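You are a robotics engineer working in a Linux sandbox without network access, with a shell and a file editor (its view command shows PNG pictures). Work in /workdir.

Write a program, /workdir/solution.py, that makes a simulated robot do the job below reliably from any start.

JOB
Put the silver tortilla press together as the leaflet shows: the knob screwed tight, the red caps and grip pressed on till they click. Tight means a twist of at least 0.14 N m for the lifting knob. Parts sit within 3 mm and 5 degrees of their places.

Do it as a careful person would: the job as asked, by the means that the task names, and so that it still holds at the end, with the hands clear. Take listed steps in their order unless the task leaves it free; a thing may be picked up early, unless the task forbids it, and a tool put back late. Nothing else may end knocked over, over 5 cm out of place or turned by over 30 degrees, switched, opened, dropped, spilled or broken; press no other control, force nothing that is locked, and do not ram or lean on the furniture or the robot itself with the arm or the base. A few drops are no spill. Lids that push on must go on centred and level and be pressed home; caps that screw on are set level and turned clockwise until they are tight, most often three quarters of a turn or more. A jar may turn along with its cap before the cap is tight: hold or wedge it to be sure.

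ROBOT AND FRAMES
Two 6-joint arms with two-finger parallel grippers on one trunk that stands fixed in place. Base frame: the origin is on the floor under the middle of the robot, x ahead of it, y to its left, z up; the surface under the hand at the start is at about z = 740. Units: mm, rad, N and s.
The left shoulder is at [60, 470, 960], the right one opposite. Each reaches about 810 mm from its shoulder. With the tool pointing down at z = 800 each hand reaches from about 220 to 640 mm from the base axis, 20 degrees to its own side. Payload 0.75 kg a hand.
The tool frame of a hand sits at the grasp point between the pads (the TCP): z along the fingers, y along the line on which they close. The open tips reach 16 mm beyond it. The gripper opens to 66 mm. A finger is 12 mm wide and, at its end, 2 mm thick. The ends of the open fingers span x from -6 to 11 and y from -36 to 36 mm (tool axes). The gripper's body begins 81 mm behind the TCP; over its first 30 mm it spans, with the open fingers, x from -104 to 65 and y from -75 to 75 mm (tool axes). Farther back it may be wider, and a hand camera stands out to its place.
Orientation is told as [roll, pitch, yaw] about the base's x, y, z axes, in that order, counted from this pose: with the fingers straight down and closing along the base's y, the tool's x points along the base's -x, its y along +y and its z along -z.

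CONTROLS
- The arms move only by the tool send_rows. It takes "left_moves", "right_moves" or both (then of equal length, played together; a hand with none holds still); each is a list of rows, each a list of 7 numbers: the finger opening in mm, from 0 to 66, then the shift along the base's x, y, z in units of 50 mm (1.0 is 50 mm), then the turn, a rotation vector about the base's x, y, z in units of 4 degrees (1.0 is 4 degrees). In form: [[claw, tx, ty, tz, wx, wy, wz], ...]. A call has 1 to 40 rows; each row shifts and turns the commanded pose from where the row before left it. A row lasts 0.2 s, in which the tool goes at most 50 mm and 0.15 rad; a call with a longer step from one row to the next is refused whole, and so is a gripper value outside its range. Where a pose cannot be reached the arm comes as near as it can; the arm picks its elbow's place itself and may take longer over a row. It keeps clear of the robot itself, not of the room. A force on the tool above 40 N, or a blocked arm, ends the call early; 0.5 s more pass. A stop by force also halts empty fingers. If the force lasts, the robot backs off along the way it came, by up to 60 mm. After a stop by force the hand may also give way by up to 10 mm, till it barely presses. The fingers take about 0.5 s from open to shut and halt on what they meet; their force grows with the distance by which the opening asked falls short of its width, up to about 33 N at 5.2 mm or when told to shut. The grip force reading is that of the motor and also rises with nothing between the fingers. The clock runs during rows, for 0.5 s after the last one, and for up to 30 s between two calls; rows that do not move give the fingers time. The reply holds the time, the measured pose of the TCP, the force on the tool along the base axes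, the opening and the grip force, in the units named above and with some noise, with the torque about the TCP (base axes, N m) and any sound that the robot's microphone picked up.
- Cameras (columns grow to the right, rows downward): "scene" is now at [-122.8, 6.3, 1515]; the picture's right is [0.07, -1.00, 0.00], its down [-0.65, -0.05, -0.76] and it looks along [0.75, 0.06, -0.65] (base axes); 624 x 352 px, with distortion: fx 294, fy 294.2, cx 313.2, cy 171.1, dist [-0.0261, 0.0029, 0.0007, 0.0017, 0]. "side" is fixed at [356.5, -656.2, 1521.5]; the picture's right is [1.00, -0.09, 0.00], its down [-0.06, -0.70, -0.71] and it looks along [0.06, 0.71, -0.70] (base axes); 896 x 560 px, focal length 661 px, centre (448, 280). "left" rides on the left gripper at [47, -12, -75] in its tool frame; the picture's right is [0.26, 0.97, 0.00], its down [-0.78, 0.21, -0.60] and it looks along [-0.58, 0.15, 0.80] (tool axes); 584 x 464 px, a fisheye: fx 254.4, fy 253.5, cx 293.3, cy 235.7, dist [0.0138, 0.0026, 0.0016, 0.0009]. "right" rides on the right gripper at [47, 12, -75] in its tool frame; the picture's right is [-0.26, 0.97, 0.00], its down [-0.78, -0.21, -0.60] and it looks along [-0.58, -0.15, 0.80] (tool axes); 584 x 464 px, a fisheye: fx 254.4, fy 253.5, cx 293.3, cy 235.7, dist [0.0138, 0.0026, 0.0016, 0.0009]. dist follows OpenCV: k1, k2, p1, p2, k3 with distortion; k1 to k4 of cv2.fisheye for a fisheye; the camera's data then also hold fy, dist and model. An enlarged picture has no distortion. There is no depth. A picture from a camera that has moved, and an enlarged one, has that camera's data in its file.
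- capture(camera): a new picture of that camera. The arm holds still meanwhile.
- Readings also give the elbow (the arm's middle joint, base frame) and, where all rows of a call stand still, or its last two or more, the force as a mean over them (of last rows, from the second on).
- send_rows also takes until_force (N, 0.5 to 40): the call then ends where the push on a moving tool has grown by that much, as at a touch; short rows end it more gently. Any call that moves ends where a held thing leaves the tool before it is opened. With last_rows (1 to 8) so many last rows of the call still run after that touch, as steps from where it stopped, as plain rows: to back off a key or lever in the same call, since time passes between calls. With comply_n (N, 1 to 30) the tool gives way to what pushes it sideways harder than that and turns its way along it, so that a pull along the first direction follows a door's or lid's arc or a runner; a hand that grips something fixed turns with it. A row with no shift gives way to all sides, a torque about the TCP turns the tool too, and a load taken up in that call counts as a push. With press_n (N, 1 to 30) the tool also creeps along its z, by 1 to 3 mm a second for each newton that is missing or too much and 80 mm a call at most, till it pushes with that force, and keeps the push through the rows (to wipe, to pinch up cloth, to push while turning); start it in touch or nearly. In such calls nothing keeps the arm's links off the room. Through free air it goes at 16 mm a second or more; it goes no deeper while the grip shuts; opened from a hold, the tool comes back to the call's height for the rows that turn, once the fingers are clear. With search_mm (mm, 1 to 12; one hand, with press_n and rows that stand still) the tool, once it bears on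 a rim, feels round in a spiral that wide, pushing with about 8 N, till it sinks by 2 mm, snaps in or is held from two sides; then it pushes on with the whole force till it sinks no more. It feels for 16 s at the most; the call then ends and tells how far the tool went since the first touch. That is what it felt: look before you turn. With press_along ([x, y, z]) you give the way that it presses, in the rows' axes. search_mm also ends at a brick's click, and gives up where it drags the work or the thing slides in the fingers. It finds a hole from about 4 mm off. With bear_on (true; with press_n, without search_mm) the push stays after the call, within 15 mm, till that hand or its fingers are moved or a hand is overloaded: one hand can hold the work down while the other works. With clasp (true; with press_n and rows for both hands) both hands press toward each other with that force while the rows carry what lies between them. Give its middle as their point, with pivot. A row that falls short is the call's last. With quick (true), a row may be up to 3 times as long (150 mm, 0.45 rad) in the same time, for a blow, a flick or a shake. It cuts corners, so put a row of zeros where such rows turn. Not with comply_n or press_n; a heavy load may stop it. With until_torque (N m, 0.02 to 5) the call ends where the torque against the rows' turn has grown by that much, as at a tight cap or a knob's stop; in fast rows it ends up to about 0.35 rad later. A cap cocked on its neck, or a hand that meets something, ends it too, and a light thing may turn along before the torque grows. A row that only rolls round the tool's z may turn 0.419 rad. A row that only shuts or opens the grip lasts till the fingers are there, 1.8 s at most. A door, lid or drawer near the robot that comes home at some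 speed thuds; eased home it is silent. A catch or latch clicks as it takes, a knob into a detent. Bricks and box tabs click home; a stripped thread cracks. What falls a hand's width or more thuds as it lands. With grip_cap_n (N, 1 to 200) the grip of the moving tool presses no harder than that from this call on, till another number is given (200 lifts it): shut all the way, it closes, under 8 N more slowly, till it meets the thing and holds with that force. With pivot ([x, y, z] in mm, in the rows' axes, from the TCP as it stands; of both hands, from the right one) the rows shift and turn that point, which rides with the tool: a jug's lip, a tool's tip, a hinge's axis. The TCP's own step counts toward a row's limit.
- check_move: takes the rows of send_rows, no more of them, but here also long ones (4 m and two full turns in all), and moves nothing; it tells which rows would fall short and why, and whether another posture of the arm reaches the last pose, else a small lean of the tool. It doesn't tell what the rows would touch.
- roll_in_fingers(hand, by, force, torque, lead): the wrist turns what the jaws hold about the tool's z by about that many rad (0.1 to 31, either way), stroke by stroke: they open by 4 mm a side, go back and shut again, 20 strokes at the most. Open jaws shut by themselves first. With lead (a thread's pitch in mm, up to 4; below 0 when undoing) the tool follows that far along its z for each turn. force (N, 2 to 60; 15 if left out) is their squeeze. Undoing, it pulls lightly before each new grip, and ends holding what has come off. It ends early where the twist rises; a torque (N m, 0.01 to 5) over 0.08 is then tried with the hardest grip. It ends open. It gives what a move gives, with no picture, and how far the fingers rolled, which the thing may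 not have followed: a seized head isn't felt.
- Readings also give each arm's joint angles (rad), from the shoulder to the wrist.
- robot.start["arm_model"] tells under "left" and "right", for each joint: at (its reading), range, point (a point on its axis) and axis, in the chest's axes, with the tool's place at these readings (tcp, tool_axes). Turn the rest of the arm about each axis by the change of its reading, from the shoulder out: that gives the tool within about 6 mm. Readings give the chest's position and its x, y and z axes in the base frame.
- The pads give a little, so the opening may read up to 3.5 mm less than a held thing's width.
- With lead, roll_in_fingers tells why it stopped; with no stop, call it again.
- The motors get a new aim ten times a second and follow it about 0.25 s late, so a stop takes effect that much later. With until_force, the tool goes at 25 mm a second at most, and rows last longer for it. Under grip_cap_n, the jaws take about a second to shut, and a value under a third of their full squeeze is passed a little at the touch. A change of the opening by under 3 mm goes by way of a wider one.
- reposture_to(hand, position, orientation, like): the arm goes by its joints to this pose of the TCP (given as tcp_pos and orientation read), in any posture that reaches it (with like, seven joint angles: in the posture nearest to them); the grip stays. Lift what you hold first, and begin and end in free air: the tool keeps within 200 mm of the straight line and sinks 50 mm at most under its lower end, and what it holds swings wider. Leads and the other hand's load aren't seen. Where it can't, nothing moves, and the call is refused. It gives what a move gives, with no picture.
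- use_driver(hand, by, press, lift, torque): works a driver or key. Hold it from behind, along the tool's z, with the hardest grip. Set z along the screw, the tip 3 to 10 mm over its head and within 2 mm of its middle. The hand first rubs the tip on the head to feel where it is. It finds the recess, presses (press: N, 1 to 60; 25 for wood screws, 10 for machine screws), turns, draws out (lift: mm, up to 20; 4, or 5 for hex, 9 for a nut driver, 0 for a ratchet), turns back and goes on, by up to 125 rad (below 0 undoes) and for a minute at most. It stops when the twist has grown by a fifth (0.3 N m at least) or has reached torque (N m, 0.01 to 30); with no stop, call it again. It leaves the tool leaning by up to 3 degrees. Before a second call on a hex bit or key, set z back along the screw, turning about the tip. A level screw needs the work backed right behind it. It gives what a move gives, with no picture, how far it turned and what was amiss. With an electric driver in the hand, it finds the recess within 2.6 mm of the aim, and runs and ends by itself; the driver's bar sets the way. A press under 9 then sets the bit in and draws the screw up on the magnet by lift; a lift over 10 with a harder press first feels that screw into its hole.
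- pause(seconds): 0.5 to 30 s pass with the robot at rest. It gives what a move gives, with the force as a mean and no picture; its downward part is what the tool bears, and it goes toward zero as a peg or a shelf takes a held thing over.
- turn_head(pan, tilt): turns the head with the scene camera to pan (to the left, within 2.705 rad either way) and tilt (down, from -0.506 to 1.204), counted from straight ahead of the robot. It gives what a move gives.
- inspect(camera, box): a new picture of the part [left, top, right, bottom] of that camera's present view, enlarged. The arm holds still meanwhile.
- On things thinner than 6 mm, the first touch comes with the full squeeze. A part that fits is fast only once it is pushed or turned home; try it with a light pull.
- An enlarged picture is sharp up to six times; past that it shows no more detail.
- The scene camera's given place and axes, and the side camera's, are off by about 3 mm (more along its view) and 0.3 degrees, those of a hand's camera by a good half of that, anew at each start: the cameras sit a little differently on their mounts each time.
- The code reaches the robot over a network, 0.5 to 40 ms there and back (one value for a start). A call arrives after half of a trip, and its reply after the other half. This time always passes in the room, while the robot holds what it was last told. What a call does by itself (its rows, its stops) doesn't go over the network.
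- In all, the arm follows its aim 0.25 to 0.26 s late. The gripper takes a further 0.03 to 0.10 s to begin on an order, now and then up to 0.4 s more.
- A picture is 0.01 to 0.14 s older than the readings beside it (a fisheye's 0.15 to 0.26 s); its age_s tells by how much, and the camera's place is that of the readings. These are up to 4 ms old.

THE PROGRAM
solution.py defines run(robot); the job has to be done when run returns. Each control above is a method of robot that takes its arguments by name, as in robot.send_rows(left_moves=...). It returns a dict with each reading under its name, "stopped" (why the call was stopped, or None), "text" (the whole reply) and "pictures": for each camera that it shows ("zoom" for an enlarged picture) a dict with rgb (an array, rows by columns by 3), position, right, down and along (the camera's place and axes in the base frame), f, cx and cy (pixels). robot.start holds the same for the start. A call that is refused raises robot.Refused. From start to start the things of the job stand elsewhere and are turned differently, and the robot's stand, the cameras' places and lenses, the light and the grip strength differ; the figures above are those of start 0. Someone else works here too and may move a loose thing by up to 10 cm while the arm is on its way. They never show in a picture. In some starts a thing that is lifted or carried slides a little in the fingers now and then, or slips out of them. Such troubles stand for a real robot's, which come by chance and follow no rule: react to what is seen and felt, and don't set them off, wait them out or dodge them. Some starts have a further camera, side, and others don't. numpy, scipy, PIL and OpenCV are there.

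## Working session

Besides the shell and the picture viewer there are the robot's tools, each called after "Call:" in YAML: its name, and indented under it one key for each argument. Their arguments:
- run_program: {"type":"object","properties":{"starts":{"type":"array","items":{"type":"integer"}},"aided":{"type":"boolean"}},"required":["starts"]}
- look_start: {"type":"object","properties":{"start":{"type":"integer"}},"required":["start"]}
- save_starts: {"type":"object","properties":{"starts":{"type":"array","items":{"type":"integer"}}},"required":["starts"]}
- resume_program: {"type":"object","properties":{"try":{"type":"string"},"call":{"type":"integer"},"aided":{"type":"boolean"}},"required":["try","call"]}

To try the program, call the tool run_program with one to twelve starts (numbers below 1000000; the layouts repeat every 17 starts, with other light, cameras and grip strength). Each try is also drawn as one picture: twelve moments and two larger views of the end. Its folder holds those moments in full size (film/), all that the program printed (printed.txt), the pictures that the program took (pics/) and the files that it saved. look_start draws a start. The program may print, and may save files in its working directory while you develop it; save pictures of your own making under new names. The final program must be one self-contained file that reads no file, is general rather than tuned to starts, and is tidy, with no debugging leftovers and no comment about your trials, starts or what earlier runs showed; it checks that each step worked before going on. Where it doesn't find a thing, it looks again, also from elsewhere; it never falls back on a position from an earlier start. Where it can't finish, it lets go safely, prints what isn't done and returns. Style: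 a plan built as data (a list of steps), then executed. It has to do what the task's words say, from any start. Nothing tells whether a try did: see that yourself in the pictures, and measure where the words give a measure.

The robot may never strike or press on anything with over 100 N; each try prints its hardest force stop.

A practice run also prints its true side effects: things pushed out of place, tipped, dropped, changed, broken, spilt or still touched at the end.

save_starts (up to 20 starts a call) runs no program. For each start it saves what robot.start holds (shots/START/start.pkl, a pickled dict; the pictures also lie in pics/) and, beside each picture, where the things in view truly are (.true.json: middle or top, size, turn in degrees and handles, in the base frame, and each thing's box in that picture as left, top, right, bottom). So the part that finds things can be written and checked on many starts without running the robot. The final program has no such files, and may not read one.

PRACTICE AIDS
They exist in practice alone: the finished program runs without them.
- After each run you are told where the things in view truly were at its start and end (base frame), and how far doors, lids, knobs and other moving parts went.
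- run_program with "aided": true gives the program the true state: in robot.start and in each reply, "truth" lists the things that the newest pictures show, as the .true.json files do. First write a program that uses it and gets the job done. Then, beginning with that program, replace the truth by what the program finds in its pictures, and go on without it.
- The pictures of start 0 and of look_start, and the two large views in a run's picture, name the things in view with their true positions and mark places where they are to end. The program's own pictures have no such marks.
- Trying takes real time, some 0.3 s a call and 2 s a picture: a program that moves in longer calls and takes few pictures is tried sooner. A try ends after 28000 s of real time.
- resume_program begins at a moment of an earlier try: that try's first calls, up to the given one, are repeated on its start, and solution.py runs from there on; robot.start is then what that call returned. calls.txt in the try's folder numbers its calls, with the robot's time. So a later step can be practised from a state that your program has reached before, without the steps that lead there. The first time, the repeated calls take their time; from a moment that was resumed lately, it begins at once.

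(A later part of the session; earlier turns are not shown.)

```bash
cd /workdir && cat src/k_find.py
```

```text
def find_board(view):
    """The pose of the blue board in a picture of the whole bench, or None."""
    c = view.level(0)
    blue = (c[..., 2] - c[..., 0] > 22) & (c[..., 2] > c[..., 1])
    count, labels, stats, _ = cv2.connectedComponentsWithStats(blue.astype(np.uint8))
    if count < 2:
        return None
    uv = np.argwhere(labels == 1 + stats[1:, 4].argmax())[:, ::-1]
    middle, size, angle = cv2.minAreaRect(view.on_level(uv, BOARD_TOP)[:, :2].astype(np.float32))
    if abs(min(size) - 335) < 30 and abs(max(size) - 785) < 40:
        yaw = np.radians(angle + 90 * (size[0] > size[1]))
        board = Frame(pose(rot(Z * wrap(2 * yaw) / 2), (*middle, 0)), (10, 10, 0, 0, 0, 0.03), solid=BOARD)
        fit([(view, Frame(view.T))], [board], reach=8.0, finest=2.5)
        return board.T


def riding(body, riders):
    """Copies of the parts that ride on a part, placed on a trial frame of it."""
    return [Frame(T, parent=body, solid=solid) for T, solid in riders]


def peaks(view, kind, stands, places, blockers, riders, level, count, spacing):
    """The poses, out of the stands at the places, whose edges fit the picture best; each with its score."""
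    camera = Frame(view.T)
    places = places[view.inside(view.project(places), 3)]
    cells = np.unique((places[:, :2] - places[:, :2].min(0, initial=1e4)) // 260, axis=0, return_inverse=True)[1].ravel()
    scores = np.zeros((len(stands), len(places)))
    for cell in set(cells):
        some = places[cells == cell]
        middle = some.mean(0)
        for row, T in zip(scores, stands):
            body = Frame(shifted(T, middle), solid=kind.solid)
            row[cells == cell] = sweep_scores(view, camera, body, blockers + riding(body, riders), some - middle, level,
                                              100 if spacing else 160)
    found = []
    while len(found) < count and scores.max(initial=0) > 0.03:
        i, j = np.unravel_index(scores.argmax(), scores.shape)
        found.append((scores[i, j], shifted(stands[i], places[j])))
        if spacing:
            scores[:, np.linalg.norm(places - places[j], axis=1) < spacing] = 0
        else:
            scores[[k for k, T in enumerate(stands) if norm(T[:3, :3] - stands[i][:3, :3]) < 0.5]] = 0
    return found


def toned(view, camera, solid, T, blockers):
    """The share of a red or dark piece at T that shows its tone in the picture."""
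    if solid.tone == 'any':
        return 1.0
    core = solid.centre * Z + (solid.edges[:, :3] - solid.centre * Z) * np.resize((0.3, 0.55, 0.8), len(solid.edges))[:, None]
    p = apply(T, core)
    for other in blockers:
        back = inv(other.world)
        p = p[~other.solid.hides(apply(back, p), apply(back, camera.world[:3, 3]))]
    if len(p) < 10:
        return 0.0
    image, to_camera = view.level(0, solid.tone), inv(camera.world)
    values = view.sample(image, view.pixels(apply(to_camera, p))[None])
    if solid.tone == 'red':
        return float((values > 40).mean())
    around = view.sample(image, view.pixels(apply(to_camera @ T, 3.2 * core - 2.2 * solid.centre * Z))[None])
    return float((values > np.percentile(around, 25) + 40).mean())


def mouth_up(view, camera, cap):
    """Whether the cap's end that faces the camera is its open one; None if no end shows well."""
    M = inv(camera.world) @ cap.world
    eye = apply(inv(M), np.zeros(3))
    height = 0.0 if eye[2] < 9 else cap.solid.high[2]
    if abs(unit(eye - height * Z)[2]) < 0.33:
        return None
    disc = grid(X, Y, 8, 1.0)
    r = np.linalg.norm(disc, axis=1)
    red = view.sample(view.level(0)[..., 0], view.pixels(apply(M, disc + height * Z))[None])[0]
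    return bool(np.percentile(red[r < 5.5], 12) < 0.87 * np.median(red[(r > 6) & (r < 8.5)]))


def turned_over(part):
    """The pose of a round part with its ends swapped."""
    return part.T @ pose(rot(X * np.pi), part.solid.high[2] * Z)


def examine(view, room, part, guess, hidden_by=()):
    """The part's best resting pose near a guess, as a frame with its score."""
    kind, camera, middle = part.kind, Frame(view.T), apply(guess, part.solid.centre)
    others = [p for p in room.parts if p.found and p is not part and not p.rides_on(part)]
    blockers, riders = others + [room.sockets, room.board, *hidden_by], room.riders(part)
    scale = view.f[0] / norm(middle - view.T[:3, 3])
    level = int(np.clip(np.log2(np.clip(kind.solid.radius / 30, 1.1, 2.6) * scale) + 0.5, 0, 2))
    places = middle + grid(X, Y, 14 + 0.15 * kind.solid.radius, 1.3 * 2 ** level / scale)
    stands = kind.stands(np.clip(400 / kind.solid.radius, 4, 20))
    starts = []
    for z in sorted(set(room.on_floor(places)[:, 2])):
        level_places = places * (1, 1, 0) + z * Z
        fits = np.sign(z - TABLE - 6) * room.inward(level_places) > (-4 if z > TABLE or kind is BASE else 4)
        starts += peaks(view, kind, stands, level_places[fits], blockers, riders, level, 3, 0)
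    starts += peaks(view, kind, [shifted(guess, -middle)], places, blockers, riders, level, 1, 0)
    found = [Frame(guess, solid=kind.solid)]
    for _, T in starts:
        T = room.standing(T) if kind is BASE else T
        centre = Frame(pose(None, apply(T, kind.solid.centre)), (5, 5, 0.7, 0.02, 0.02, 0.15))
        body = Frame(inv(centre.T) @ T, parent=centre, solid=kind.solid)
        fit([(view, camera)], [body], blockers + riding(body, riders), 2 * 2 ** level / scale, 0.5 / scale)
        body.T, body.parent = body.world, None
        p = part.points(body.T)
        buried = [other.solid.depth(apply(inv(other.world), p)) > -1 for other in others]
        buried.append((room.inward(p) > 3.5) & (p[:, 2] < BOARD_TOP - 5))
        shown = body.count / (visible_edges(view, camera, body, [])[3].sum() + 1)
        body.score *= toned(view, camera, kind.patch, body.T, blockers) ** 2 * (np.any(buried, 0).mean() < 0.08)
        body.score *= 1.0 if kind is BASE else min(1.0, shown / 0.45)
        found.append(body)
    in_holder = found[-1].score > 0.55 and room.in_holder(kind, found[-1].T)
    best = found[-1] if in_holder else max(found, key=lambda b: b.score * b.count ** 0.4)
    best.score += 0.15 * in_holder
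    if kind is CAP and mouth_up(view, camera, best) == (apply(inv(best.T), view.T[:3, 3])[2] >= 9):
        best.T = turned_over(best)
    return best


def candidates(views, room, part):
    """Where in wide pictures the part may be, likeliest first."""
    kind, found = part.kind, []
    stands = kind.stands({LEVER: 6, PIN: 15, BASE: 12, UPPER: 12}.get(kind, 30), (0,) if kind in (CAP, KNOB) else None)
    for view in views:
        scale = view.f[0] / max(view.T[2, 3] - TABLE, 100) / 1.25
        level = int(np.clip(np.log2(2.5 * scale) + 0.5, 0, 2))
        places = room.places(1.3 * 2 ** level / scale)
        places = places[view.inside(view.project(places), 3)]
        for back, solid in room.obstacles(part):
            p = apply(back, places + 15 * Z)
            places = places[(solid.depth(p) < -2.5) & ~solid.hides(p, apply(back, view.T[:3, 3]), -2.0)]
        found += peaks(view, kind, stands, places, [], room.riders(part), level, 4, 24 + 0.3 * kind.solid.radius)
    found = [T for _, T in sorted(found, key=lambda x: -x[0])]
    return [T for i, T in enumerate(found) if all(norm(apply(T - S, kind.solid.centre)) > 12 for S in found[:i])][:8]


class Head:
    """The head's camera, which finds the board and the parts on the bench."""

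    def __init__(self, robot, room):
        self.robot, self.room, self.wide, self.tiles = robot, room, None, []

    def view(self, picture):
        view = View(picture)
        view.T = shifted(view.T, self.room.drift)
        return view

    def overlook(self, pan):
        """Takes a picture of the whole bench; tells whether the board is in it."""
        self.robot.turn_head(pan=pan, tilt=0.93)
        self.wide, self.tiles = self.view(self.robot.capture(camera='scene')['pictures']['scene']), []
        board = find_board(self.wide)
        if board is not None:
            self.room.lay_out(board)
        return board is not None

    def closeup(self, point, size):
        wide = self.wide
        whole = vec(wide.width, wide.height)
        half = whole / wide.height * np.clip(0.5 * size * wide.f[0] / apply(inv(wide.T), point)[2], 30, 120)
        middle = np.clip(wide.project(point), half, whole - half)
        box = np.r_[middle - half, middle + half].astype(int).tolist()
        return self.view(self.robot.inspect(camera='scene', box=box)['pictures']['zoom'])

    def guesses(self, part):
        """Where the part was last seen, the board's holders for it, then the likeliest places on the whole bench;
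        each with the share of a sure score that settles it."""
        yield [part.world] if part.found else [], 0.8
        yield self.room.holders(part.kind), 1.0
        if not self.tiles:
            middle = self.room.board.T[:3, 3] + TABLE * Z
            self.tiles = [self.closeup(middle + (x, y, 0), 340) for x in (-220, 60) for y in (-370, 0, 370)]
        for T in candidates(self.tiles, self.room, part):
            yield [T], 1.0

    def locate(self, part):
        best = Frame(part.world)
        for group, enough in self.guesses(part):
            for T in group:
                view = self.closeup(apply(T, part.solid.centre), 2.6 * part.solid.radius)
                best = max(best, examine(view, self.room, part, T), key=lambda b: b.score)
            if best.score > enough * part.kind.score:
                break
        part.found = best.score > 0.7 * part.kind.score
        part.seen_close &= norm(apply(best.T, part.solid.centre) - part.middle) < 12
        if part.found and not part.seen_close:
            part.attach(None, best.T)
```

```bash
cd /workdir && cat src/k_job.py
```

```text
def approach(hand, hold, place, sights):
    """Brings the open fingers to a part, looking twice on the way. place() is the part's pose as then known."""
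    hand.claw, before = hold.opening, back(place() @ hold.T, 50)
    higher = shifted(before, 40 * Z * (1.2 + before[2, 2]))
    hand.go(higher if sights[0].parent is None and hand.posture(higher, 0.5) is not None else before)
    look([hand], sights, LOST)
    hand.way_out = -45 * hand.now[:3, 2]
    hand.slide(back(place() @ hold.T, 22), within=1.5)
    look([hand], sights)
    hand.slide(place() @ hold.T, step=10.0, within=1.0)


def take(hand, part, hold):
    """Goes to a part and pinches it."""
    approach(hand, hold, lambda: part.world, [part])
    hand.pinch(hold.grasp)


def straighten(hand, part, hold):
    """Shuts the fingers where the lever or its grip belongs, which swings the lever to the middle."""
    base, lever = part.root, part if part.kind is LEVER else part.parent
    approach(hand, hold, lambda: base.world @ part.seat.on_base, [base])
    hand.pinch(hold.grasp)
    lever.T = lever.seat.T


def own(hand, part, hold):
    """From now on the pinched part goes with the hand."""
    part.attach(hand.tool, inv(hold.grasp.T))
    hand.held, part.seat = part, None


def draw(hand, poses, force):
    """Slides the held part through poses of its own, leading with the force that this takes."""
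    tools = [T @ inv(hand.held.T) for T in poses]
    hand.exert = hand.exert * Z + force * unit((tools[-1] - hand.now)[:3, 3] * (1, 1, 0))
    hand.slide(*tools, step=12.0, touching=True)


def release(hand, T):
    """Leaves the held part loose, where it rests at about T."""
    part = hand.held
    part.attach(None, T)
    hand.let_go()
    look([hand], [part], LOST)


def pick(hand, part, hold):
    lift = lift_of(part)
    hand.other.go_home()
    take(hand, part, hold)
    own(hand, part, hold)
    if hold.drag is not None:
        draw(hand, [hold.drag @ hold.turn], 0.4 * part.kind.weight)
    hand.exert, hand.way_out = part.kind.weight * Z, None
    hand.slide(shifted(hand.now, lift), step=10.0, within=4.0)
    look([hand], [part])


def put(hand, T):
    """Sets the held part down at T."""
    def tool(height):
        return shifted(T, height * Z) @ inv(hand.held.T)

    hand.go(tool(45))
    with suppress(Unseen):
        look([hand], [hand.held])
    hand.slide(tool(10), step=12.0, within=2.0)
    hand.slide(tool(-8), step=4.0, touching=True)
    release(hand, T)


class Job:
    """The hands, the parts, and the moving of parts about the bench."""

    def __init__(self, robot):
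        self.robot, self.room = robot, Room()
        self.hands = [Hand(robot, side, robot.start, self.room) for side in ('left', 'right')]
        self.hands[0].other, self.hands[1].other = self.hands[::-1]
        self.head = Head(robot, self.room)
        self.room.parts = [Part(kind) for kind in (BASE, UPPER, LOWER, LEVER, PIN, PIN, GRIP, KNOB, CAP, CAP)]
        self.base, self.upper = self.room.parts[:2]
        self.base.seat, self.station, self.attempt = BASE_SEAT, None, 0

    def seated(self, seat):
        return next((part for part in self.room.parts if part.seat is seat), None)

    def loose(self):
        return [part for part in self.room.parts if part.seat is None and part.parent is None]

    def obstacles(self, *without):
        return self.room.obstacles(*without, *(hand.tool for hand in self.hands))

    def fixtures(self):
        """The obstacles that cannot be moved aside."""
        return self.obstacles(self.base, *(p for p in self.loose() if not self.room.in_holder(p.kind, p.T)))

    def zone(self):
        """The patch of the bench that is kept free for building."""
        return [shadow(apply(self.base.T if self.station is None else self.station, WORKSPACE))]

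    def go_home(self):
        for hand in sorted(self.hands, key=lambda h: -h.now[2, 3]):
            hand.go_home()

    def survey(self):
        """Finds the base and all loose parts; what the head misses from three bearings, the hands look for."""
        self.go_home()
        missing, seen = [self.base] + self.loose(), False
        for pan in (0.15, -0.2, 0.5):
            if missing and self.head.overlook(pan):
                seen = True
                for part in missing:
                    self.head.locate(part)
                missing = [part for part in missing if not part.found]
        if not seen:
            raise Trouble('the parts board is not in sight')
        for hand, x, y in [(h, x, -h.chain.sign * y) for h in self.hands for y in (80, 330) for x in (330, 520)]:
            if missing:
                missing = self.search(hand, vec(x, y, TABLE), missing)
        self.go_home()
        if missing:
            raise Trouble(f'the {missing[0].name} is nowhere to be seen')

    def search(self, hand, spot, parts):
        """Looks for parts with a hand's camera from high above a spot; gives those that it does not see."""
        T = lookout(hand, spot, Z, hand.other.spheres(hand.other.home), 200)
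        if T is None:
            return parts
        hand.other.go_home()
        hand.go(T, 20.0)
        hand.read(self.robot.pause(seconds=0.5))
        view = true_view(hand.shot())
        for part in parts:
            for T in candidates([view], self.room, part)[:4]:
                best = examine(view, self.room, part, T, hand.shapes())
                if best.score > 0.8 * part.kind.score and not part.found:
                    part.T, part.found = best.T, True
        return [part for part in parts if not part.found]

    def glance(self, part):
        """Has the nearer hand look at a part from above, if it can."""
        hand = min(self.hands, key=lambda h: norm(h.chain.shoulder - part.middle))
        hand.other.go_home()
        T = lookout(hand, part.middle, Z, hand.other.body(), 50 + 0.7 * part.solid.radius)
        if T is not None:
            hand.go(T, 10.0)
            look([hand], [part], LOST)

    def look_over(self, *parts):
        """Has both hands look at the press, each from its own side, and at some of its parts."""
        self.go_home()
        eyes, spot = [], apply(self.base.T, 40 * Z)
        for hand in self.hands:
            T = lookout(hand, spot, Z - 0.7 * hand.chain.sign * Y, hand.other.body(), 130)
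            if T is not None:
                hand.go(T, 10.0)
                eyes.append(hand)
        if not eyes:
            raise Trouble('no hand can look at the press')
        look(eyes, [self.base, *parts], LOST)

    def confirm(self, part):
        """Looks again for a part that should be in its seat; if the press shows without it, it counts as loose."""
        try:
            self.look_over(part)
        except Unseen:
            if self.base.score > 0.6 * BASE.score and part.score < 0.4 * part.kind.score:
                part.attach(None)
                part.seat, part.fast, part.seen_close = None, False, False
            raise

    def goals(self, seat):
        """The holds that can put a part into its seat."""
        base = self.base.T if self.station is None else self.station
        for spare in (1.0, 0.4):
            found = seat_holds(self.hands, seat, base, self.fixtures(), spare)
            if found:
                break
        return found

    def small(self, but, socketed=False):
        """The small loose parts; socketed: the pins that still stand in their sockets count too."""
        return [p for p in self.loose() if p.kind.round and p not in but and (socketed or not self.room.in_holder(p.kind, p.T))]

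    def picks(self, part, zone, busy=()):
        """The holds that lift a part, once the small parts in its way are moved aside and it is slid within reach."""
        stuck = 0
        for _ in range(8):
            found = picks_of(self.hands, part, self.obstacles())
            if found:
                return found
            small = self.small([part, *busy], stuck > 0)
            bare = self.obstacles(*small)
            blocked = picks_of(self.hands, part, bare)
            slide = None if blocked else cheapest(slides_of(self.hands, part, self.obstacles()).values())
            if slide is not None:
                slide.hand.other.go_home()
                take(slide.hand, part, slide)
                own(slide.hand, part, slide)
                draw(slide.hand, [slide.drag], 0.4 * part.kind.weight)
                release(slide.hand, pose(part.world[:3, :3], (*part.world[:2, 3], slide.drag[2, 3])))
                continue
            hold = cheapest((blocked or slides_of(self.hands, part, bare)).values())
            if hold is not None:
                lane = [shadow(below(hold.spheres, 780), part.points(), part.points(hold.drag))]
                blocker = min(small, key=lambda p: apart(lane, p.points()))
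                self.park(blocker, zone + lane + [shadow(blocker.points())], [part, *busy])
            elif stuck > 1:
                break
            else:
                stuck += 1
                self.glance(part)
        raise Trouble(f'no hand can pick up the {part.name}')

    def hop(self, part, picks, goals, zone):
        plan = next_hop(self.room, part, picks, goals, zone)
        if plan is None:
            return False
        hold, T, there = plan
        pick(hold.hand, part, hold)
        put(hold.hand, T @ there.turn)
        return True

    def next_seat(self, kind):
        return next(seat for seat in SEATS if seat.kind is kind and self.seated(seat) is None)

    def park(self, part, zone, busy=(), ready=False):
        """Moves a part out of a zone, if possible to where it can be picked up for its seat without more ado.

        busy: the parts that it makes way for. ready: it has to lie so, even if it is out of the zone already."""
        goals = None
        for _ in range(5):
            clear = not busy and self.room.in_holder(part.kind, part.T) or outside(zone, part.kind, part.T)
            if clear and not ready:
                return
            goals = goals or self.goals(self.next_seat(part.kind))
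            picks = self.picks(part, zone, busy)
            if clear and (not goals or any(key in goals and picks[key].drag is None for key in picks)):
                return
            if not self.hop(part, picks, goals, zone):
                if clear:
                    return
                if not self.hop(part, picks, {}, zone):
                    break
        raise Trouble(f'there is no place to set the {part.name} aside')

    def clear(self, zone, but=None):
        """Moves all parts out of a zone, but for those that stand in their holders."""
        for part in sorted(self.loose(), key=lambda p: (p.kind.weight, p.middle[0])):
            if part is not but:
                self.park(part, zone)

    def fetch(self, seat):
        """Picks up a part for a seat, by way of other hands and grasps if need be; gives the hold for the seat."""
        self.clear(self.zone())
        goals = self.goals(seat)
        if not goals:
            raise Trouble(f'no hand can put the {seat.kind.name} in its place')
        shoulder = cheapest(goals.values()).hand.chain.shoulder
        part = min((p for p in self.loose() if p.kind is seat.kind),
                   key=lambda p: norm(p.middle - shoulder) + 300 * (p.kind is CAP) * (1 - p.T[2, 2]))
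        for _ in range(5):
            picks = self.picks(part, self.zone())
            key = min((k for k in picks if k in goals), key=lambda k: picks[k].cost + goals[k].cost, default=None)
            if key is not None:
                pick(key[0], part, picks[key])
                return goals[key]
            if not self.hop(part, picks, goals, []):
                break
        raise Trouble(f'the {part.name} cannot be grasped the way that its place needs')

    def put_away(self, hand):
        """Sets a held part down on a free spot, or else where it is."""
        part, key = hand.held, (hand, hand.grasp)
        obstacles = self.obstacles()
        for zone in (self.zone(), []):
            for T in rests(self.room, part, [hand], zone, 6):
                hold = best_hold(*key, part.kind, T, 45 * Z, obstacles, reach=LAY_REACH)
                if hold is not None:
                    return put(hand, T @ hold.turn)
        raise Trouble(f'there is no place to put the {part.name} down')

    def lower(self, hand):
        """Lowers a held part straight down till it or the hand meets something, and lets it go."""
        body, obstacles, part = hand.body(), self.obstacles(), hand.held
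        drop = next(d for d in range(0, 600, 3) if gap_to(body - (0, 0, d, 0), obstacles) < -3)
        with suppress(Trouble):
            hand.slide(shifted(hand.now, -drop * Z), step=6.0, touching=True)
        part.attach(None)
        part.seen_close = False
        hand.let_go()

    def free_hand(self, hand):
        """Gets a hand out of whatever it was doing."""
        part = hand.held
        if part is not None and (part is self.base or not hand.feels() or part.seat is not None):
            part.attach(None) if part.seat in (None, BASE_SEAT) else part.attach(self.seated(part.seat.on), part.seat.T)
            part.seen_close, hand.held = False, None
        if hand.held is None and hand.grasp is not None:
            hand.let_go()
        elif hand.way_out is not None:
            way_out, hand.way_out = hand.way_out, None
            hand.slide(shifted(hand.now, way_out), step=6.0, touching=True)

    def recover(self):
        """After trouble, leaves the hands empty and clear."""
        for hand in sorted(self.hands, key=lambda h: h.held is not None):
            hand.exert, hand.wring = hand.exert * Z, 0.0
            with suppress(Trouble, self.robot.Refused):
                self.free_hand(hand)
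        for hand in sorted(self.hands, key=lambda h: h.held is not None):
            for rid in (self.put_away, self.put_away, self.put_away, self.lower, self.lower):
                with suppress(Trouble, self.robot.Refused):
                    if hand.grasp is not None:
                        self.free_hand(hand)
                    if hand.held is not None:
                        rid(hand)
                    hand.go_home()
```

```bash
cd /workdir && cat src/k_steps.py
```

```text
PECKS = [0 * Z, 0 * Z] + [r * turn(a)[:3, 0] for r, first in ((2.6, 0), (4.6, 0), (3.6, 45)) for a in first + vec(0, 180, 90, 270)]
SOFT_GRIP, FIRM_GRIP, FULL_GRIP, TIGHT = 15, 23, 200, 0.24


def misfit(part):
    """How far a seated part's middle is from its place (mm) and how far it is turned (degrees)."""
    off = inv(part.seat.T) @ part.T
    turned = np.arccos(min(off[2, 2], 1.0)) if part.kind.round else norm(rotvec(off[:3, :3]))
    return norm(apply(off, part.solid.centre) - part.solid.centre), np.degrees(turned)


def lies_true(part, within):
    shift, turned = misfit(part)
    return shift < within and turned < 3.5


class Fitting:
    """A held part on its way into its seat. Places are those of its tip, in the seat's axes."""

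    def __init__(self, job, seat, hold):
        self.job, self.seat, self.hold, self.hand = job, seat, hold, hold.hand
        self.part, self.on, self.eyes = hold.hand.held, job.seated(seat.on), [hold.hand]
        self.bearing = 0 * Z

    @property
    def frame(self):
        return self.on.world @ self.seat.T @ pose(None, self.seat.tip)

    def tool(self, place, roll=0.0):
        tip = pose(None, self.seat.tip)
        return self.frame @ pose(rot(Y * np.radians(-roll)), place) @ inv(tip) @ self.hold.turn @ inv(self.part.T)

    def error(self, point=None):
        """Where the tip, or another point of the part, is from where it belongs."""
        point = self.seat.tip if point is None else point
        return apply(inv(self.on.world @ self.seat.T) @ self.part.world @ inv(self.hold.turn), point) - point

    def look(self, span=NEAR):
        look(self.eyes, [self.part, self.job.base], span)

    def steer(self, place, roll=0.0, within=0.8):
        self.hand.slide(self.tool(place, roll), step=6.0, within=within, point=apply(self.part.T, self.seat.tip))
        self.note()

    def push(self, place, roll=0.0):
        self.hand.slide(self.tool(place, roll), step=2.5, touching=True)
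        self.note()

    def note(self):
        self.hand.way_out = (self.seat.mouth + 15 - self.error()[2]) * self.frame[:3, 2]

    def watch(self, sides, spot, busy, nearest):
        """Has the other hand's camera watch a spot of the base, from one of the sides."""
        other, T = self.hand.other, self.job.base.world
        sides = sides @ T[:3, :3].T - 0.25 * other.chain.sign * Y
        place = lookout(other, apply(T, spot), sides, np.vstack([self.hold.spheres, *busy]), nearest)
        if place is not None:
            other.go(place, 10.0)
            self.eyes.append(other)

    def back_up(self):
        """Has the other hand hold what the part goes on; the lever is set straight and kept down."""
        other = self.hand.other
        (straighten if self.on.kind is LEVER else take)(other, self.on, self.hold.helper)
        if self.on.kind is LEVER:
            other.exert = self.bearing = -4 * Z
            other.play([other.aim])
        self.eyes.append(other)

    def call_other(self):
        """Brings the other hand to back the work or to watch it."""
        seat = self.seat
        if seat.backed:
            self.back_up()
        elif seat is LOWER_SEAT:
            self.watch(seat.views, seat.spot, [], 170)
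        elif seat is not KNOB_SEAT:
            sweep = [as_spheres(self.part.points(self.tool(d * Z) @ self.part.T), 1.0) for d in (0, seat.hover)]
            self.watch(seat.views, seat.spot, sweep, 85)
        self.look(LOST)

    def come_in(self):
        """Brings the part before its seat."""
        self.hand.go(self.tool(self.seat.hover * Z))
        self.call_other()
        slip = self.part.T @ self.hold.grasp.T
        if norm(apply(slip, PINCH) - PINCH) > 8 or norm(rotvec(slip[:3, :3])) > 0.35:
            raise Trouble(f'the {self.part.name} has slid too far in the fingers')

    def enter_fork(self):
        """A knuckle fits its fork too closely to drop in: it goes in rolled, feels for one ear and is set straight."""
        roll = 7.0 if self.part.kind is LEVER else 5.0
        first = min((1, -1), key=lambda k: self.hand.chain.stretch(self.tool(30 * Z, k * roll)))
        for k, aside in ((first, 0), (first, 2), (-first, 0)):
            self.steer(((4 + aside) * k, 0, 35), k * roll, 1.5)
            self.look()
            self.steer(((4 + aside) * k, 0, 29), k * roll)
            for x, z, share in ((4 + aside, 20.5, 1), (-6, 16.5, 1), (-4, 12, 0.7)):
                self.push((x * k, 0, z), k * roll * share)
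            self.look()
            if self.error()[2] < 19.5:
                return self.push(6 * Z)
            self.push(35 * Z)
        raise Trouble(f'the {self.part.name} does not go between the ears')

    def set_down(self, height):
        """Floats the part just over its seat, corrects, and lowers it."""
        for _ in range(3):
            self.look()
            self.hand.slide(self.tool(height * Z), step=5.0, within=0.7, point=PINCH)
            self.push(-3 * Z)
            self.look()
            if max(norm(self.error(p) * (1, 1, 0.4)) for p in (self.seat.tip, self.part.solid.centre)) < 1.7:
                return
            self.push(height * Z)
        self.push(-3 * Z)

    def thrust(self, aside, depth):
        """Pushes the part on for as long as it follows, steering against the sag that would make it bind."""
        goal = self.error()[2]
        while self.error()[2] - goal < 5.5 and goal > depth - 7:
            goal = max(self.error()[2] - 9, depth - 7)
            line = aside * np.clip(goal / (0.8 * self.seat.mouth), 0.3, 1)
            self.push(line + np.clip(0.7 * (line - self.error()), -3, 3) * (1, 1, 0) + goal * Z)

    def insert(self, depth):
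        """Slides the part in along its axis to within that depth of home; where it sticks, it is tried a little aside."""
        self.steer((self.seat.mouth + 6) * Z, within=1.2)
        self.look()
        pecks, deepest = list(PECKS), self.seat.mouth
        while pecks:
            aside = pecks.pop(0)
            self.steer(aside + min(self.error()[2] + 3, self.seat.mouth + 3) * Z, within=0.7)
            self.thrust(aside, depth)
            if not self.hand.feels() and self.error()[2] < self.seat.mouth - 9:
                self.hand_over()
                break
            self.look()
            if self.error()[2] < depth:
                return
            if self.error()[2] < deepest - 3.5:
                pecks, deepest = PECKS[1:], self.error()[2]
        raise Trouble(f'the {self.part.name} does not slide home')

    def squeeze(self, force, from_here=False):
        """The two hands push the part and the work together."""
        hands, axis = (self.hand, self.hand.other), self.frame[:3, 2]
        hands[0].exert, hands[1].exert = -force * axis, force * axis + self.bearing
        rows = [hand.rows([hand.q + hand.trim if from_here else hand.aim] * 3) for hand in hands]
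        rows = [r + [r[0][:1] + [0] * 6] * (max(map(len, rows)) - len(r)) for r in rows]
        reply = self.job.robot.send_rows(**{hand.side + '_moves': r for hand, r in zip(hands, rows)})
        for hand in hands:
            hand.read(reply)
            if reply['stopped']:
                hand.rest()
        return not reply['stopped']

    def click(self):
        """Presses harder and harder till the part clicks, then eases off without any pull on it."""
        room, self.part.seat = self.job.room, self.seat
        for _ in range(2):
            for force in range(3, 31, 3):
                if not self.squeeze(force) or room.latched:
                    break
            self.squeeze(3, from_here=True)
            if room.latched:
                break
        self.look()
        if not room.latched and self.job.attempt > 2:
            room.latched = norm(self.error() * (0.4, 0.4, 1)) < 1.0
        for hand in self.eyes:
            hand.claw = hand.grasp.width + 14
        self.squeeze(1)

    def hand_over(self):
        """From now on the part goes with what it sits on."""
        self.part.attach(self.on, inv(self.on.world) @ self.part.world @ inv(self.hold.turn))
        self.part.seat, self.hand.held = self.seat, None

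    def leave(self):
        """Lets the part go in its seat and looks at it."""
        self.hand_over()
        for hand in self.eyes:
            if hand.grasp is not None:
                hand.let_go()
        look(self.eyes, [self.job.base], FAR)


def bring(job, seat):
    fitting = Fitting(job, seat, job.fetch(seat))
    fitting.come_in()
    return fitting


def regrasp(job, seat, holds):
    """Takes hold again of a part in its seat."""
    part, hold = job.seated(seat), cheapest(holds.values())
    if hold is None:
        raise Trouble(f'no hand can take hold of the {part.name} in its place')
    hold.hand.other.go_home()
    take(hold.hand, part, hold)
    own(hold.hand, part, hold)
    part.seat = seat
    return Fitting(job, seat, hold)


def haul_base(job, haul, drift):
    """Draws the base along; drift: that of the room when the haul was planned."""
    base, hand, room = job.base, haul.hold.hand, job.room
    hand.other.go_home()
    take(hand, base, haul.hold)
    own(hand, base, haul.hold)
    base.seat, lift = BASE_SEAT, (5.5 if haul.raised else 2.0) * Z
    poses = [shifted(T, room.drift - drift) for T in haul.poses]
    hand.exert = lift
    if haul.raised:
        hand.slide(haul.stance(poses[0]) @ haul.hold.T, step=4.0, within=3.0)
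    for i in range(2, len(poses), 4):
        hand.exert, hand.wring = lift + 0.8 * vec(haul.force[i].real, haul.force[i].imag, 0), 0.8 * haul.wring[i]
        hand.slide(*[haul.stance(T) @ haul.hold.T for T in poses[i - 1:i + 3]], touching=True)
    hand.exert, hand.wring = 0 * Z, 0.0
    hand.slide(room.standing(poses[-1]) @ haul.hold.T, step=4.0, touching=True)
    base.attach(None, room.standing(base.world))
    hand.let_go()


def lifters_of(job, *without):
    """The hands that can get at the upper plate once the small parts and the given ones are out of the way."""
    bares = (job.obstacles(*job.small([], socketed), *without) for socketed in (False, True))
    holds = (picks_of(job.hands, job.upper, bare) or slides_of(job.hands, job.upper, bare) for bare in bares)
    return {hand for hand, _ in next(filter(None, holds), {})}


def bring_near(job, seat):
    """Clears the front of the bench and draws the base there, where both hands reach all round it."""
    base, upper, hands = job.base, job.upper, job.hands
    for _ in range(7):
        lifters, fixtures, job.station = lifters_of(job), job.fixtures(), None
        if lifters and station_cost(hands, base.T, fixtures, lifters, 0.8) < 20:
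            job.station = base.T
            job.clear(job.zone())
            job.park(upper, job.zone(), ready=True)
            job.station = None
            return
        best, hauls, stays = np.inf, [], [] if lifters else [(inv(upper.T), upper.solid)]
        for cost, T in stations(hands, base, fixtures, stays, lifters or lifters_of(job, base) or hands):
            found = plan_hauls(hands, base, T, fixtures + stays)
            if found and cost + sum(haul.cost for haul in found) < best:
                best, hauls, job.station = cost + sum(haul.cost for haul in found), found, T
        if not hauls:
            break
        drift, zone = job.room.drift, job.zone()
        for haul in hauls:
            zone += [shadow(base.points(a), base.points(b)) for a, b in zip(haul.poses[::4], haul.poses[4::4])]
            zone += [shadow(below(haul.spheres, 800))]
        for part in job.small([]):
            job.park(part, zone)
        for part in [upper] * bool(lifters) + [p for p in job.loose() if p.kind is PIN]:
            job.park(part, zone, ready=True)
        job.clear(zone, but=upper)
        haul_base(job, hauls[0], drift)
        job.survey()
    raise Trouble('the base cannot be brought to where both hands reach it')


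def lay_plate(job, seat):
    """Lays a plate in its place."""
    if job.seated(seat) is None:
        fitting = bring(job, seat)
        if seat is LOWER_SEAT:
            fitting.steer(12 * Z, within=1.5)
        else:
            fitting.enter_fork()
        fitting.set_down(7.0 if seat is LOWER_SEAT else 3.5)
        fitting.leave()
        if lies_true(fitting.part, 2.3):
            return
    centre(job, seat, 2.0)


def centre(job, seat, within=1.4):
    """Shifts a seated plate within its play till it lies in the middle of its place."""
    part = job.seated(seat)
    for allowed in (within, within + 0.3, within + 0.6, 2.8):
        job.look_over()
        if lies_true(part, allowed):
            return
        if allowed == 2.8:
            break
        fitting = regrasp(job, seat, all_holds(job.hands, part.kind.grasps, part.kind, part.world, 8 * Z, job.obstacles(),
                                               play=15.0, roll=0.3, reach=LAY_REACH + 15, spare=0.4))
        fitting.hand.exert = part.kind.weight * Z
        fitting.watch(LOWER_SEAT.views, LOWER_SEAT.spot, [], 150)
        fitting.look(LOST)
        fitting.set_down(7.0 if seat is LOWER_SEAT else 2.0)
        fitting.leave()
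    raise Trouble(f'the {part.name} does not lie true')


def lay_lever(job, seat):
    """Lays the lever in its fork, and slides it along there till its eye lies between the holes of the ears."""
    lever, base = job.seated(seat), job.base

    def place():
        return base.world @ shifted(seat.T, lever.T[1, 3] * Y + FORK * Y)

    if lever is None:
        fitting = bring(job, seat)
        fitting.enter_fork()
        fitting.look()
        fitting.steer(3 * Z)
        fitting.push(-3 * Z)
        fitting.hand_over()
        lever, hold = fitting.part, fitting.hold
    else:
        hold = cheapest(job.goals(seat).values())
        if hold is None:
            raise Trouble('no hand reaches the lever')
        hold.hand.other.go_home()
        approach(hold.hand, hold, lambda: place() @ inv(hold.turn), [base])
    hand = hold.hand
    hand.grasp = hold.grasp
    for allowed in (1.0, 1.2, 1.4, 1.6, 1.9, 2.2, 0):
        hand.relax()
        hand.grip(hold.opening)
        with suppress(Unseen):
            look([hand], [lever, base])
        if lever.score < 0.6 * LEVER.score:
            hand.let_go()
            job.confirm(lever)
            raise Trouble('the lever does not lie in its fork')
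        shift = base.world[:3, 1] * -(lever.T[1, 3] + FORK)
        if norm(shift) < allowed:
            return hand.let_go()
        if allowed:
            hand.slide(place() @ hold.grasp.T, step=4.0, within=1.0, point=PINCH)
            hand.pinch(hold.grasp)
            hand.slide(shifted(hand.now, shift), step=2.0, within=0.5, point=PINCH)
    raise Trouble('the eye of the lever does not line up with the ears')


def slip_in(job, seat):
    """Slides a pin through its hinge, or the knob onto its stud; if that has failed before, the hinge is lined up anew."""
    part, depth = job.seated(seat), 2.5 if seat.kind is PIN else 8.0
    if part is None:
        if job.attempt and seat is HINGE_PIN:
            centre(job, UPPER_SEAT)
        if job.attempt and seat is PIVOT_PIN:
            lay_lever(job, LEVER_SEAT)
        fitting = bring(job, seat)
    elif misfit(part)[0] > depth + 2:
        fitting = regrasp(job, seat, job.goals(seat))
        part.seat = None
        fitting.call_other()
    else:
        return
    fitting.insert(depth)
    fitting.leave()


def press_on(job, seat):
    """Presses a cap or the grip on till it clicks, while the other hand holds the pin or the lever against it."""
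    part, room = job.seated(seat), job.room
    if part is not None and part.fast:
        return
    if part is None:
        fitting = bring(job, seat)
    else:
        fitting = regrasp(job, seat, job.goals(seat))
        fitting.call_other()
    room.latched = False
    if part is None:
        fitting.insert(8.0 if seat.kind is CAP else 20.0)
    fitting.click()
    with suppress(Unseen):
        fitting.leave()
    part = fitting.part
    part.fast = room.latched
    if part.score < 0.6 * part.kind.score:
        job.confirm(part)
    if not part.fast:
        raise Trouble(f'the {part.name} has not clicked home')


def twist_home(hand):
    """Turns on in small steps with a firm grip; tells whether the twist rose to the tight one."""
    hand.grip(0, grip_cap_n=FIRM_GRIP)
    twists = [0.0]
    for _ in range(30):
        angle = hand.chain.sign * hand.aim[5] + 0.02
        if angle > 3.0:
            break
        hand.roll(angle, 0.02)
        twists.append(hand.twist)
        if np.mean(twists[-2:]) > TIGHT:
            return True
    return False


def screw_tight(job, seat):
    """Turns the knob stroke by stroke, the wrist's axis on the knob's, till it is tight."""
    knob = job.seated(seat)
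    hold = cheapest(job.goals(seat).values())
    if hold is None:
        raise Trouble('no hand reaches the knob')
    hand = hold.hand
    hand.other.go_home()
    hand.claw = 46.0
    hand.go(back(knob.world @ hold.T, 18))
    seen = []
    for angle in (0.54, -2.6):
        hand.roll(angle, 0.3)
        look([hand], [job.base], FAR)
        seen.append(hand.T @ inv(hand.now) @ knob.world)
    axis, hand.tool.T = unit(seen[0][:3, 2] + seen[1][:3, 2]), np.eye(4)
    point = np.mean([apply(T @ hold.T, PINCH[2] * Z) for T in seen], 0)
    R = tool_frame(-axis, hand.T[:3, 1])
    try:
        for stroke in range(16):
            depth = 2 + min(0.8 * stroke, max(knob.T[2, 3] - STUD[2], 0))
            hand.slide(pose(R, point + (PINCH[2] - depth) * axis), step=5.0, within=0.8, point=PINCH)
            hand.relax()
            hand.pinch(hold.grasp, grip_cap_n=SOFT_GRIP)
            hand.exert = -3 * axis
            if not hand.roll(2.5, 0.14, until_torque=0.12) and twist_home(hand):
                break
            hand.exert = 0 * axis
            hand.grip(44)
            hand.roll(-2.6, 0.3)
        else:
            raise Trouble('the knob does not get tight')
    finally:
        hand.relax()
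        hand.grip(44, grip_cap_n=FULL_GRIP)
    hand.let_go()
    look([hand], [job.base], FAR)
    if misfit(knob)[0] > 3.0:
        raise Trouble('the knob has not gone down on its stud')


def check(job, seat):
    """Looks the finished press over, and swings the lever to the middle of its play."""
    grip, lever = job.seated(GRIP_SEAT), job.seated(LEVER_SEAT)
    for allowed in (1.6, 2.0, 2.4, 3.0):
        job.look_over(grip)
        if lies_true(lever, allowed):
            return
        hold = cheapest(all_holds(job.hands, GRIP.grasps, GRIP, job.base.world @ GRIP_SEAT.on_base, 0 * Z,
                                  job.obstacles(grip), play=32.0, roll=0.25, spare=0.4).values())
        if hold is not None and allowed < 3.0:
            hold.hand.other.go_home()
            straighten(hold.hand, grip, hold)
            hold.hand.let_go()
    raise Trouble('the lever does not lie true')


PLAN = [
    ('set the base where both hands reach it', bring_near, BASE_SEAT),
    ('lay the lower plate on the base', lay_plate, LOWER_SEAT),
    ('lay the upper plate between the low ears', lay_plate, UPPER_SEAT),
    ('push a pin through the hinge', slip_in, HINGE_PIN),
    ('press a cap on the hinge pin', press_on, HINGE_CAP),
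    ('set the knob on its stud', slip_in, KNOB_SEAT),
    ('screw the knob tight', screw_tight, KNOB_SEAT),
    ('centre the upper plate', centre, UPPER_SEAT),
    ('lay the lever between the tall ears', lay_lever, LEVER_SEAT),
    ('push a pin through the lever', slip_in, PIVOT_PIN),
    ('press a cap on the lever pin', press_on, PIVOT_CAP),
    ('press the grip on the lever', press_on, GRIP_SEAT),
    ('look the press over', check, BASE_SEAT),
]


def carry_through(job, step, seat, fresh):
    """Does a step, after trouble again from a new survey; gives the last trouble if it cannot be done."""
    for job.attempt in range(7):
        try:
            if job.attempt or fresh:
                job.survey()
            return step(job, seat)
        except (Trouble, job.robot.Refused) as trouble:
            reason = str(trouble)
            job.recover()
    return reason


def run(robot):
    job = Job(robot)
    for i, (name, step, seat) in enumerate(PLAN):
        reason = carry_through(job, step, seat, fresh=i == 0)
        if reason is not None:
            print(f'Could not {name}: {reason}.')
            print('Not done: ' + '; '.join(name for name, _, _ in PLAN[i:]) + '.')
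            return
    job.recover()
    print('The tortilla press is put together.')
```

```bash
cd /workdir && cat src/k_hand.py src/k_look.py
```

```text
class Trouble(Exception):
    """A step did not go as planned."""


class Unseen(Trouble):
    """A part does not show in the pictures where it should."""


class Hand(Arm):
    """An arm in the room: where its fingers truly are, what they hold, and how to move without touching things."""

    def __init__(self, robot, side, reply, room):
        self.wrist = Frame(np.eye(4))
        self.tool = Frame(np.eye(4), parent=self.wrist)
        self.fingers = [Frame(np.eye(4), parent=self.tool, solid=finger_solid(k)) for k in (1, -1)]
        self.palm = Frame(np.eye(4), parent=self.tool, solid=palm_solid())
        self.forearm = Frame(np.eye(4), solid=Solid(50.0).rod((0, 0, 0), Z, (-30, FOREARM + 30), 42).done())
        self.room, self.other, self.doubt = room, None, vec(4.0, 0.05)
        super().__init__(robot, side, reply)
        self.held = self.grasp = self.way_out = None
        self.mount = self.shot()[1].T
        self.home = self.posture(pose(rot(Z * 0.9 * self.chain.sign) @ DOWN, (270, -450 * self.chain.sign, 1040)))

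    def read(self, reply):
        super().read(reply)
        self.room.hear(str(reply.get('heard')))
        self.wrist.T = self.T
        elbow, _, axes, _ = self.chain.links(self.q)
        self.forearm.T = pose(axes, elbow)
        for finger, k in zip(self.fingers, (1, -1)):
            finger.T = pose(None, k * self.width / 2 * Y)

    @property
    def now(self):
        return self.tool.world

    def posture(self, T, spare=0.0):
        """The posture for a true pose of the tool, the wrist well bent; None if there is none with that much to spare."""
        T = T @ inv(self.tool.T)
        if self.chain.stretch(T) < 603 - 10 * spare:
            return next((q for q in self.chain.solve(T, 0.04 + 0.08 * spare) if q[4] > 0.2 + 0.1 * spare), None)

    def spheres(self, q, opening=None, load=None):
        """The arm, the hand and its load (points in the tool's frame) as spheres in the room."""
        elbow, wrist, _, T = self.chain.links(q)
        finger = FINGER + (0, (self.width if opening is None else opening) / 2, 0, 0)
        local = [finger, finger * (1, -1, 1, 1), PALM, [(*self.mount[:3, 3], 15)]]
        local = np.vstack(local + ([] if load is None else [load]))
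        local[:, :3] = apply(T @ self.tool.T, local[:, :3])
        return np.vstack([local, as_spheres(np.linspace(wrist, elbow, 7), 40)])

    def load(self):
        """What is held, as small spheres in the tool's frame."""
        if self.held is not None:
            return as_spheres(self.held.points(self.held.T), 1.0)

    def route(self, goal):
        """Postures by which the arm gets to the goal clear of everything, or None."""
        obstacles, other, load = self.room.obstacles(self.tool, self.other.tool), self.other.body(), self.load()

        def gap(q):
            s = self.spheres(q, max(self.width, self.claw), load)
            upper_arm = as_spheres(np.linspace(self.chain.shoulder, self.chain.links(q)[0], 7), 45)
            return min(gap_to(s, obstacles), gap_between(s, other) - 15, gap_between(s[:-7], upper_arm))

        def span(a, b):
            return norm((b - a) * (600, 600, 450, 160, 220, 110))

        def free(a, b):
            s, whole = 0.0, span(a, b) + 1e-6
            while s < whole:
                q = a + (b - a) * s / whole
                spare = gap(q) - min([margin] + [g + margin / 230 * span(q, end) for end, g in ends])
                if spare < 0:
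                    return False
                s += max(12.0, spare)
            return True

        def raised(q):
            T = self.chain.forward(q)
            found = [self.chain.near(shifted(T, d), q, 0.05) for d in (55 * Z, 110 * Z, -70 * T[:3, 2])]
            return [p for p in found if p is not None] + [q + up for up in lifts]

        lifts = [vec(0, -0.16, 0, 0, 0.16, 0), vec(0, -0.32, 0.05, 0, 0.27, 0), vec(0, -0.55, 0.35, 0, 0.2, 0)]
        ways = [[]] + [[p] for q in (self.q, goal, (self.q + goal) / 2) for p in raised(q)]
        ways += [[a, *via, b] for a in raised(self.q) for b in raised(goal) for via in ([], [(a + b) / 2 + lifts[1]], [self.home])]
        ways.sort(key=lambda way: sum(map(span, [self.q] + way, way + [goal])))
        noise = np.random.default_rng(0).normal(size=(120, 2, 6)) * (0.3, 0.2, 0.3, 0.4, 0.3, 0.5) + lifts[1]
        detours = [[raised(self.q)[0], self.q + a, goal + b, raised(goal)[0]] for a, b in noise]
        for margin, tried in ((28, ways), (16, ways + detours), (7, ways + detours)):
            ends = [(q, min(gap(q), margin) - 4) for q in (self.q, goal)]
            for way in tried:
                way = [np.clip(q, LIMITS[:, 0] + (0.05, 0.05, 0.05, 0.05, 2.0, 0.05), LIMITS[:, 1] - 0.05) for q in way]
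                if all(map(free, [self.q] + way, way + [goal])):
                    return way + [goal]

    def shapes(self):
        return self.fingers + [self.palm, self.forearm]

    def body(self):
        return self.spheres(self.q, load=self.load())

    def forget(self):
        """How far the fingers lie from where they are read changes with the posture, all but their roll."""
        self.tool.T = pose(rot(rotvec(self.tool.T[:3, :3]) * (0.3, 0.3, 0.9)), 0.3 * self.tool.T[:3, 3])
        self.doubt = np.maximum(self.doubt, (4.0, 0.03))

    def carry_out(self, path, **options):
        if not self.follow(path, **options):
            raise Trouble(f'the {self.side} hand fell short ({self.reply["stopped"] or "out of reach"})')

    def travel(self, q, within):
        way = None if q is None else self.route(q)
        if way is None:
            raise Trouble(f'the {self.side} hand ' + ('cannot reach so far' if q is None else 'finds no free way'))
        self.carry_out(self.sweep(way))
        self.settle(q, within)

    def go(self, T, within=4.0):
        """Travels to a pose by a free way."""
        self.forget()
        self.travel(self.posture(T), within)

    def go_home(self):
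        if norm(self.q - self.home) > 0.15:
            self.forget()
            self.travel(self.home, 25.0)

    def straight(self, poses, step, start=None):
        """Postures along straight ways through true poses of the tool, or None."""
        path = []
        for T in poses:
            more = self.line(T @ inv(self.tool.T), step, 0.008 * step + 0.02, path[-1] if path else start)
            if more is None:
                return None
            path += more
        return path

    def slide(self, *poses, step=15.0, within=None, point=(0, 0, 0), touching=False):
        path = self.straight(poses, step)
        if path is None:
            raise Trouble(f'the {self.side} hand cannot follow a straight way')
        self.carry_out(path, still=1 if within else 0, touching=touching)
        if within:
            self.settle(path[-1], within, point)

    def pinch(self, grasp, **options):
        """Shuts the fingers, a little higher if they catch on the bench, and checks that they meet the part."""
        self.grasp = grasp
        self.grip(0, **options)
        if self.reply['stopped']:
            self.slide(shifted(self.now, 1.5 * Z))
            self.grip(0, **options)
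        if not self.feels():
            raise Trouble(f'the {self.side} fingers shut to {self.width:.0f} mm, not {grasp.width:.0f}')

    def feels(self):
        return -5.0 < self.width - self.grasp.width < 3.5

    def let_go(self, distance=45.0):
        """Opens the fingers and draws them off what they pinched."""
        self.relax()
        self.grip(min(66, self.grasp.width + 14))
        self.held = self.grasp = self.way_out = None
        self.slide(back(self.now, distance))

    def shot(self):
        """A picture of the hand's camera, with its frame."""
        view = View(self.robot.capture(camera=self.side)['pictures'][self.side])
        return view, Frame(inv(self.T) @ view.T, parent=self.tool)
NEAR, FAR, LOST = 3.0, 15.0, 32.0
IN_FINGERS = (2.5, 0.8, 2.5, 0.03, 0.12, 0.03)


def slack(part, room, shift, span):
    """A frame at the point about which the part would turn, as loose as its pose is in doubt."""
    if isinstance(part.parent, Part):
        tip = pose(None, part.seat.tip)
        frame = Frame(part.T @ tip, part.seat.play, part.parent)
        frame.start = part.seat.T @ tip
        return frame
    if part.parent is not None:
        return Frame(pose(None, PINCH), IN_FINGERS, part.parent)
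    spread = vec(3, 3, 1, 0.012, 0.012, 0.04) if span == NEAR else vec(4, 4, 1.5, 0.03, 0.03, min(7 / part.solid.radius, 0.2))
    spread[5] *= not part.kind.round or abs(part.T[2, 2]) < 0.9
    frame = Frame(pose(None, part.middle), spread, shift)
    if part.kind is BASE:
        frame.start = room.standing(part.T) @ inv(part.T) @ frame.T
    return frame


def swings(part, hands):
    """The turns with which a part is sought by the hand that carries it and by any other: it may have swivelled
    between the fingers, or on what it stands on."""
    step, held = 7 / part.solid.radius, any(hand.held is part for hand in hands)
    options = (int(0.42 / step), part.parent.world[:3, 1]), (int(step < 0.2 and not held), Z)
    return [[k * step * axis for k in range(-count, count + 1)] for count, axis in options]


def rummage(shots, lever, blockers):
    """Finds the lever where it lies in its fork; there it can only have slid along its bar and swung aside."""
    frame, found = lever.parent, []
    frame.T = frame.start
    slides, axes = np.arange(-22, 22.1, 0.5), frame.world[:3, :3]
    for yaw in np.arange(-4, 5) * 0.015:
        trial = swung(lever, yaw * axes[:, 2])
        scores = sum(sweep_scores(view, Frame(camera.world), trial, blockers, slides[:, None] * axes[:, 1], 1)
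                     for view, camera in shots) - 0.002 * np.abs(slides)
        found.append((scores.max(), slides[scores.argmax()], yaw))
    _, slide, yaw = max(found)
    frame.T = frame.start = frame.T @ pose(rot(yaw * Z), slide * Y)


def align(shots, hands, parts, span, floor):
    """Fits the hands, the parts and all that is joined to them to the pictures.

    Gives how well the parts show, 1 being a sure sighting; under the floor, the fit is undone."""
    room, both = hands[0].room, (hands[0], hands[0].other)
    bodies = [p for p in room.parts if any(p.root is q.root for q in parts)]
    before = [(f, f.parent, f.T) for f in bodies + [h.tool for h in hands]]
    shift = Frame(np.eye(4), (room.doubt, room.doubt, 0, 0, 0, 0) if span == LOST else None)
    frames = [slack(p, room, shift, span) for p in bodies]
    for part, frame in zip(bodies, frames):
        part.attach(frame)
    for hand in both:
        hand.tool.start, hand.tool.spread = hand.tool.T, np.repeat(hand.doubt, 3) if hand in hands else None
    blockers = [p for p in room.parts if p.found and p not in bodies] + both[0].shapes() + both[1].shapes() + [room.sockets]
    if span == NEAR:
        fit(shots, bodies, blockers, NEAR + 1)
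    else:
        sought = [p for p in bodies if (p in parts or p.solid.radius > 60) and p.seat is not LEVER_SEAT]
        track(shots, bodies, blockers, {p: swings(p, both) for p in sought}, span)
    for lever in (p for p in parts if p.seat is LEVER_SEAT):
        rummage(shots, lever, [b for b in bodies + blockers if b is not lever])
        fit(shots, bodies, blockers, 1.0)
    drift, shift.T = shift.T[:3, 3] * (1, 1, 0), np.eye(4)
    for part, (_, parent, _) in zip(bodies, before):
        part.attach(parent)
    quality = min(p.score / p.kind.score for p in parts)
    if quality < floor:
        for frame, _, T in before:
            frame.T = T
    elif span == LOST and any(p.root.parent is None for p in parts):
        room.shift(drift)
    return quality


def true_view(shot):
    view, camera = shot
    view.T = camera.world
    return view


def check_stance(hand, part, shot):
    """From close by, makes sure that a red or dark part lies the way round that the head saw."""
    best = examine(true_view(shot), hand.room, part, part.T, hand.shapes())
    part.seen_close = max(best.score, part.score) > 0.75 * part.kind.score
    if part.seen_close and best.score > part.score - 0.03 and best.T[:3, 2] @ part.T[:3, 2] < 0.85:
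        part.T = best.T
        raise Trouble(f'the {part.name} lies another way round')


def look(hands, parts, span=NEAR):
    """Takes pictures with the hands' cameras and learns from them where the fingers and the parts truly are."""
    reply = hands[0].robot.pause(seconds=0.5)
    for hand in hands:
        hand.read(reply)
        if hand.held is not None and not hand.feels():
            raise Trouble(f'the {hand.held.name} is no longer in the fingers')
    shots, floor, seen = [hand.shot() for hand in hands], 0.6, False
    for s, enough in ((NEAR, 0.75), (FAR, 0.6), (LOST, 0.6)):
        if s >= span:
            quality = align(shots, hands, parts, s, floor)
            if quality >= floor:
                floor, seen = quality + 0.1, True
            if floor >= enough + 0.1:
                break
    if parts[0].parent is None and parts[0].solid.tone != 'any' and not parts[0].seen_close:
        check_stance(hands[0], parts[0], shots[0])
    if not seen:
        raise Unseen(f'the {min(parts, key=lambda p: p.score / p.kind.score).name} is not where it should be')
    for hand in hands:
        if parts != [hand.held]:
            hand.doubt = vec(2.0, 0.015)
```

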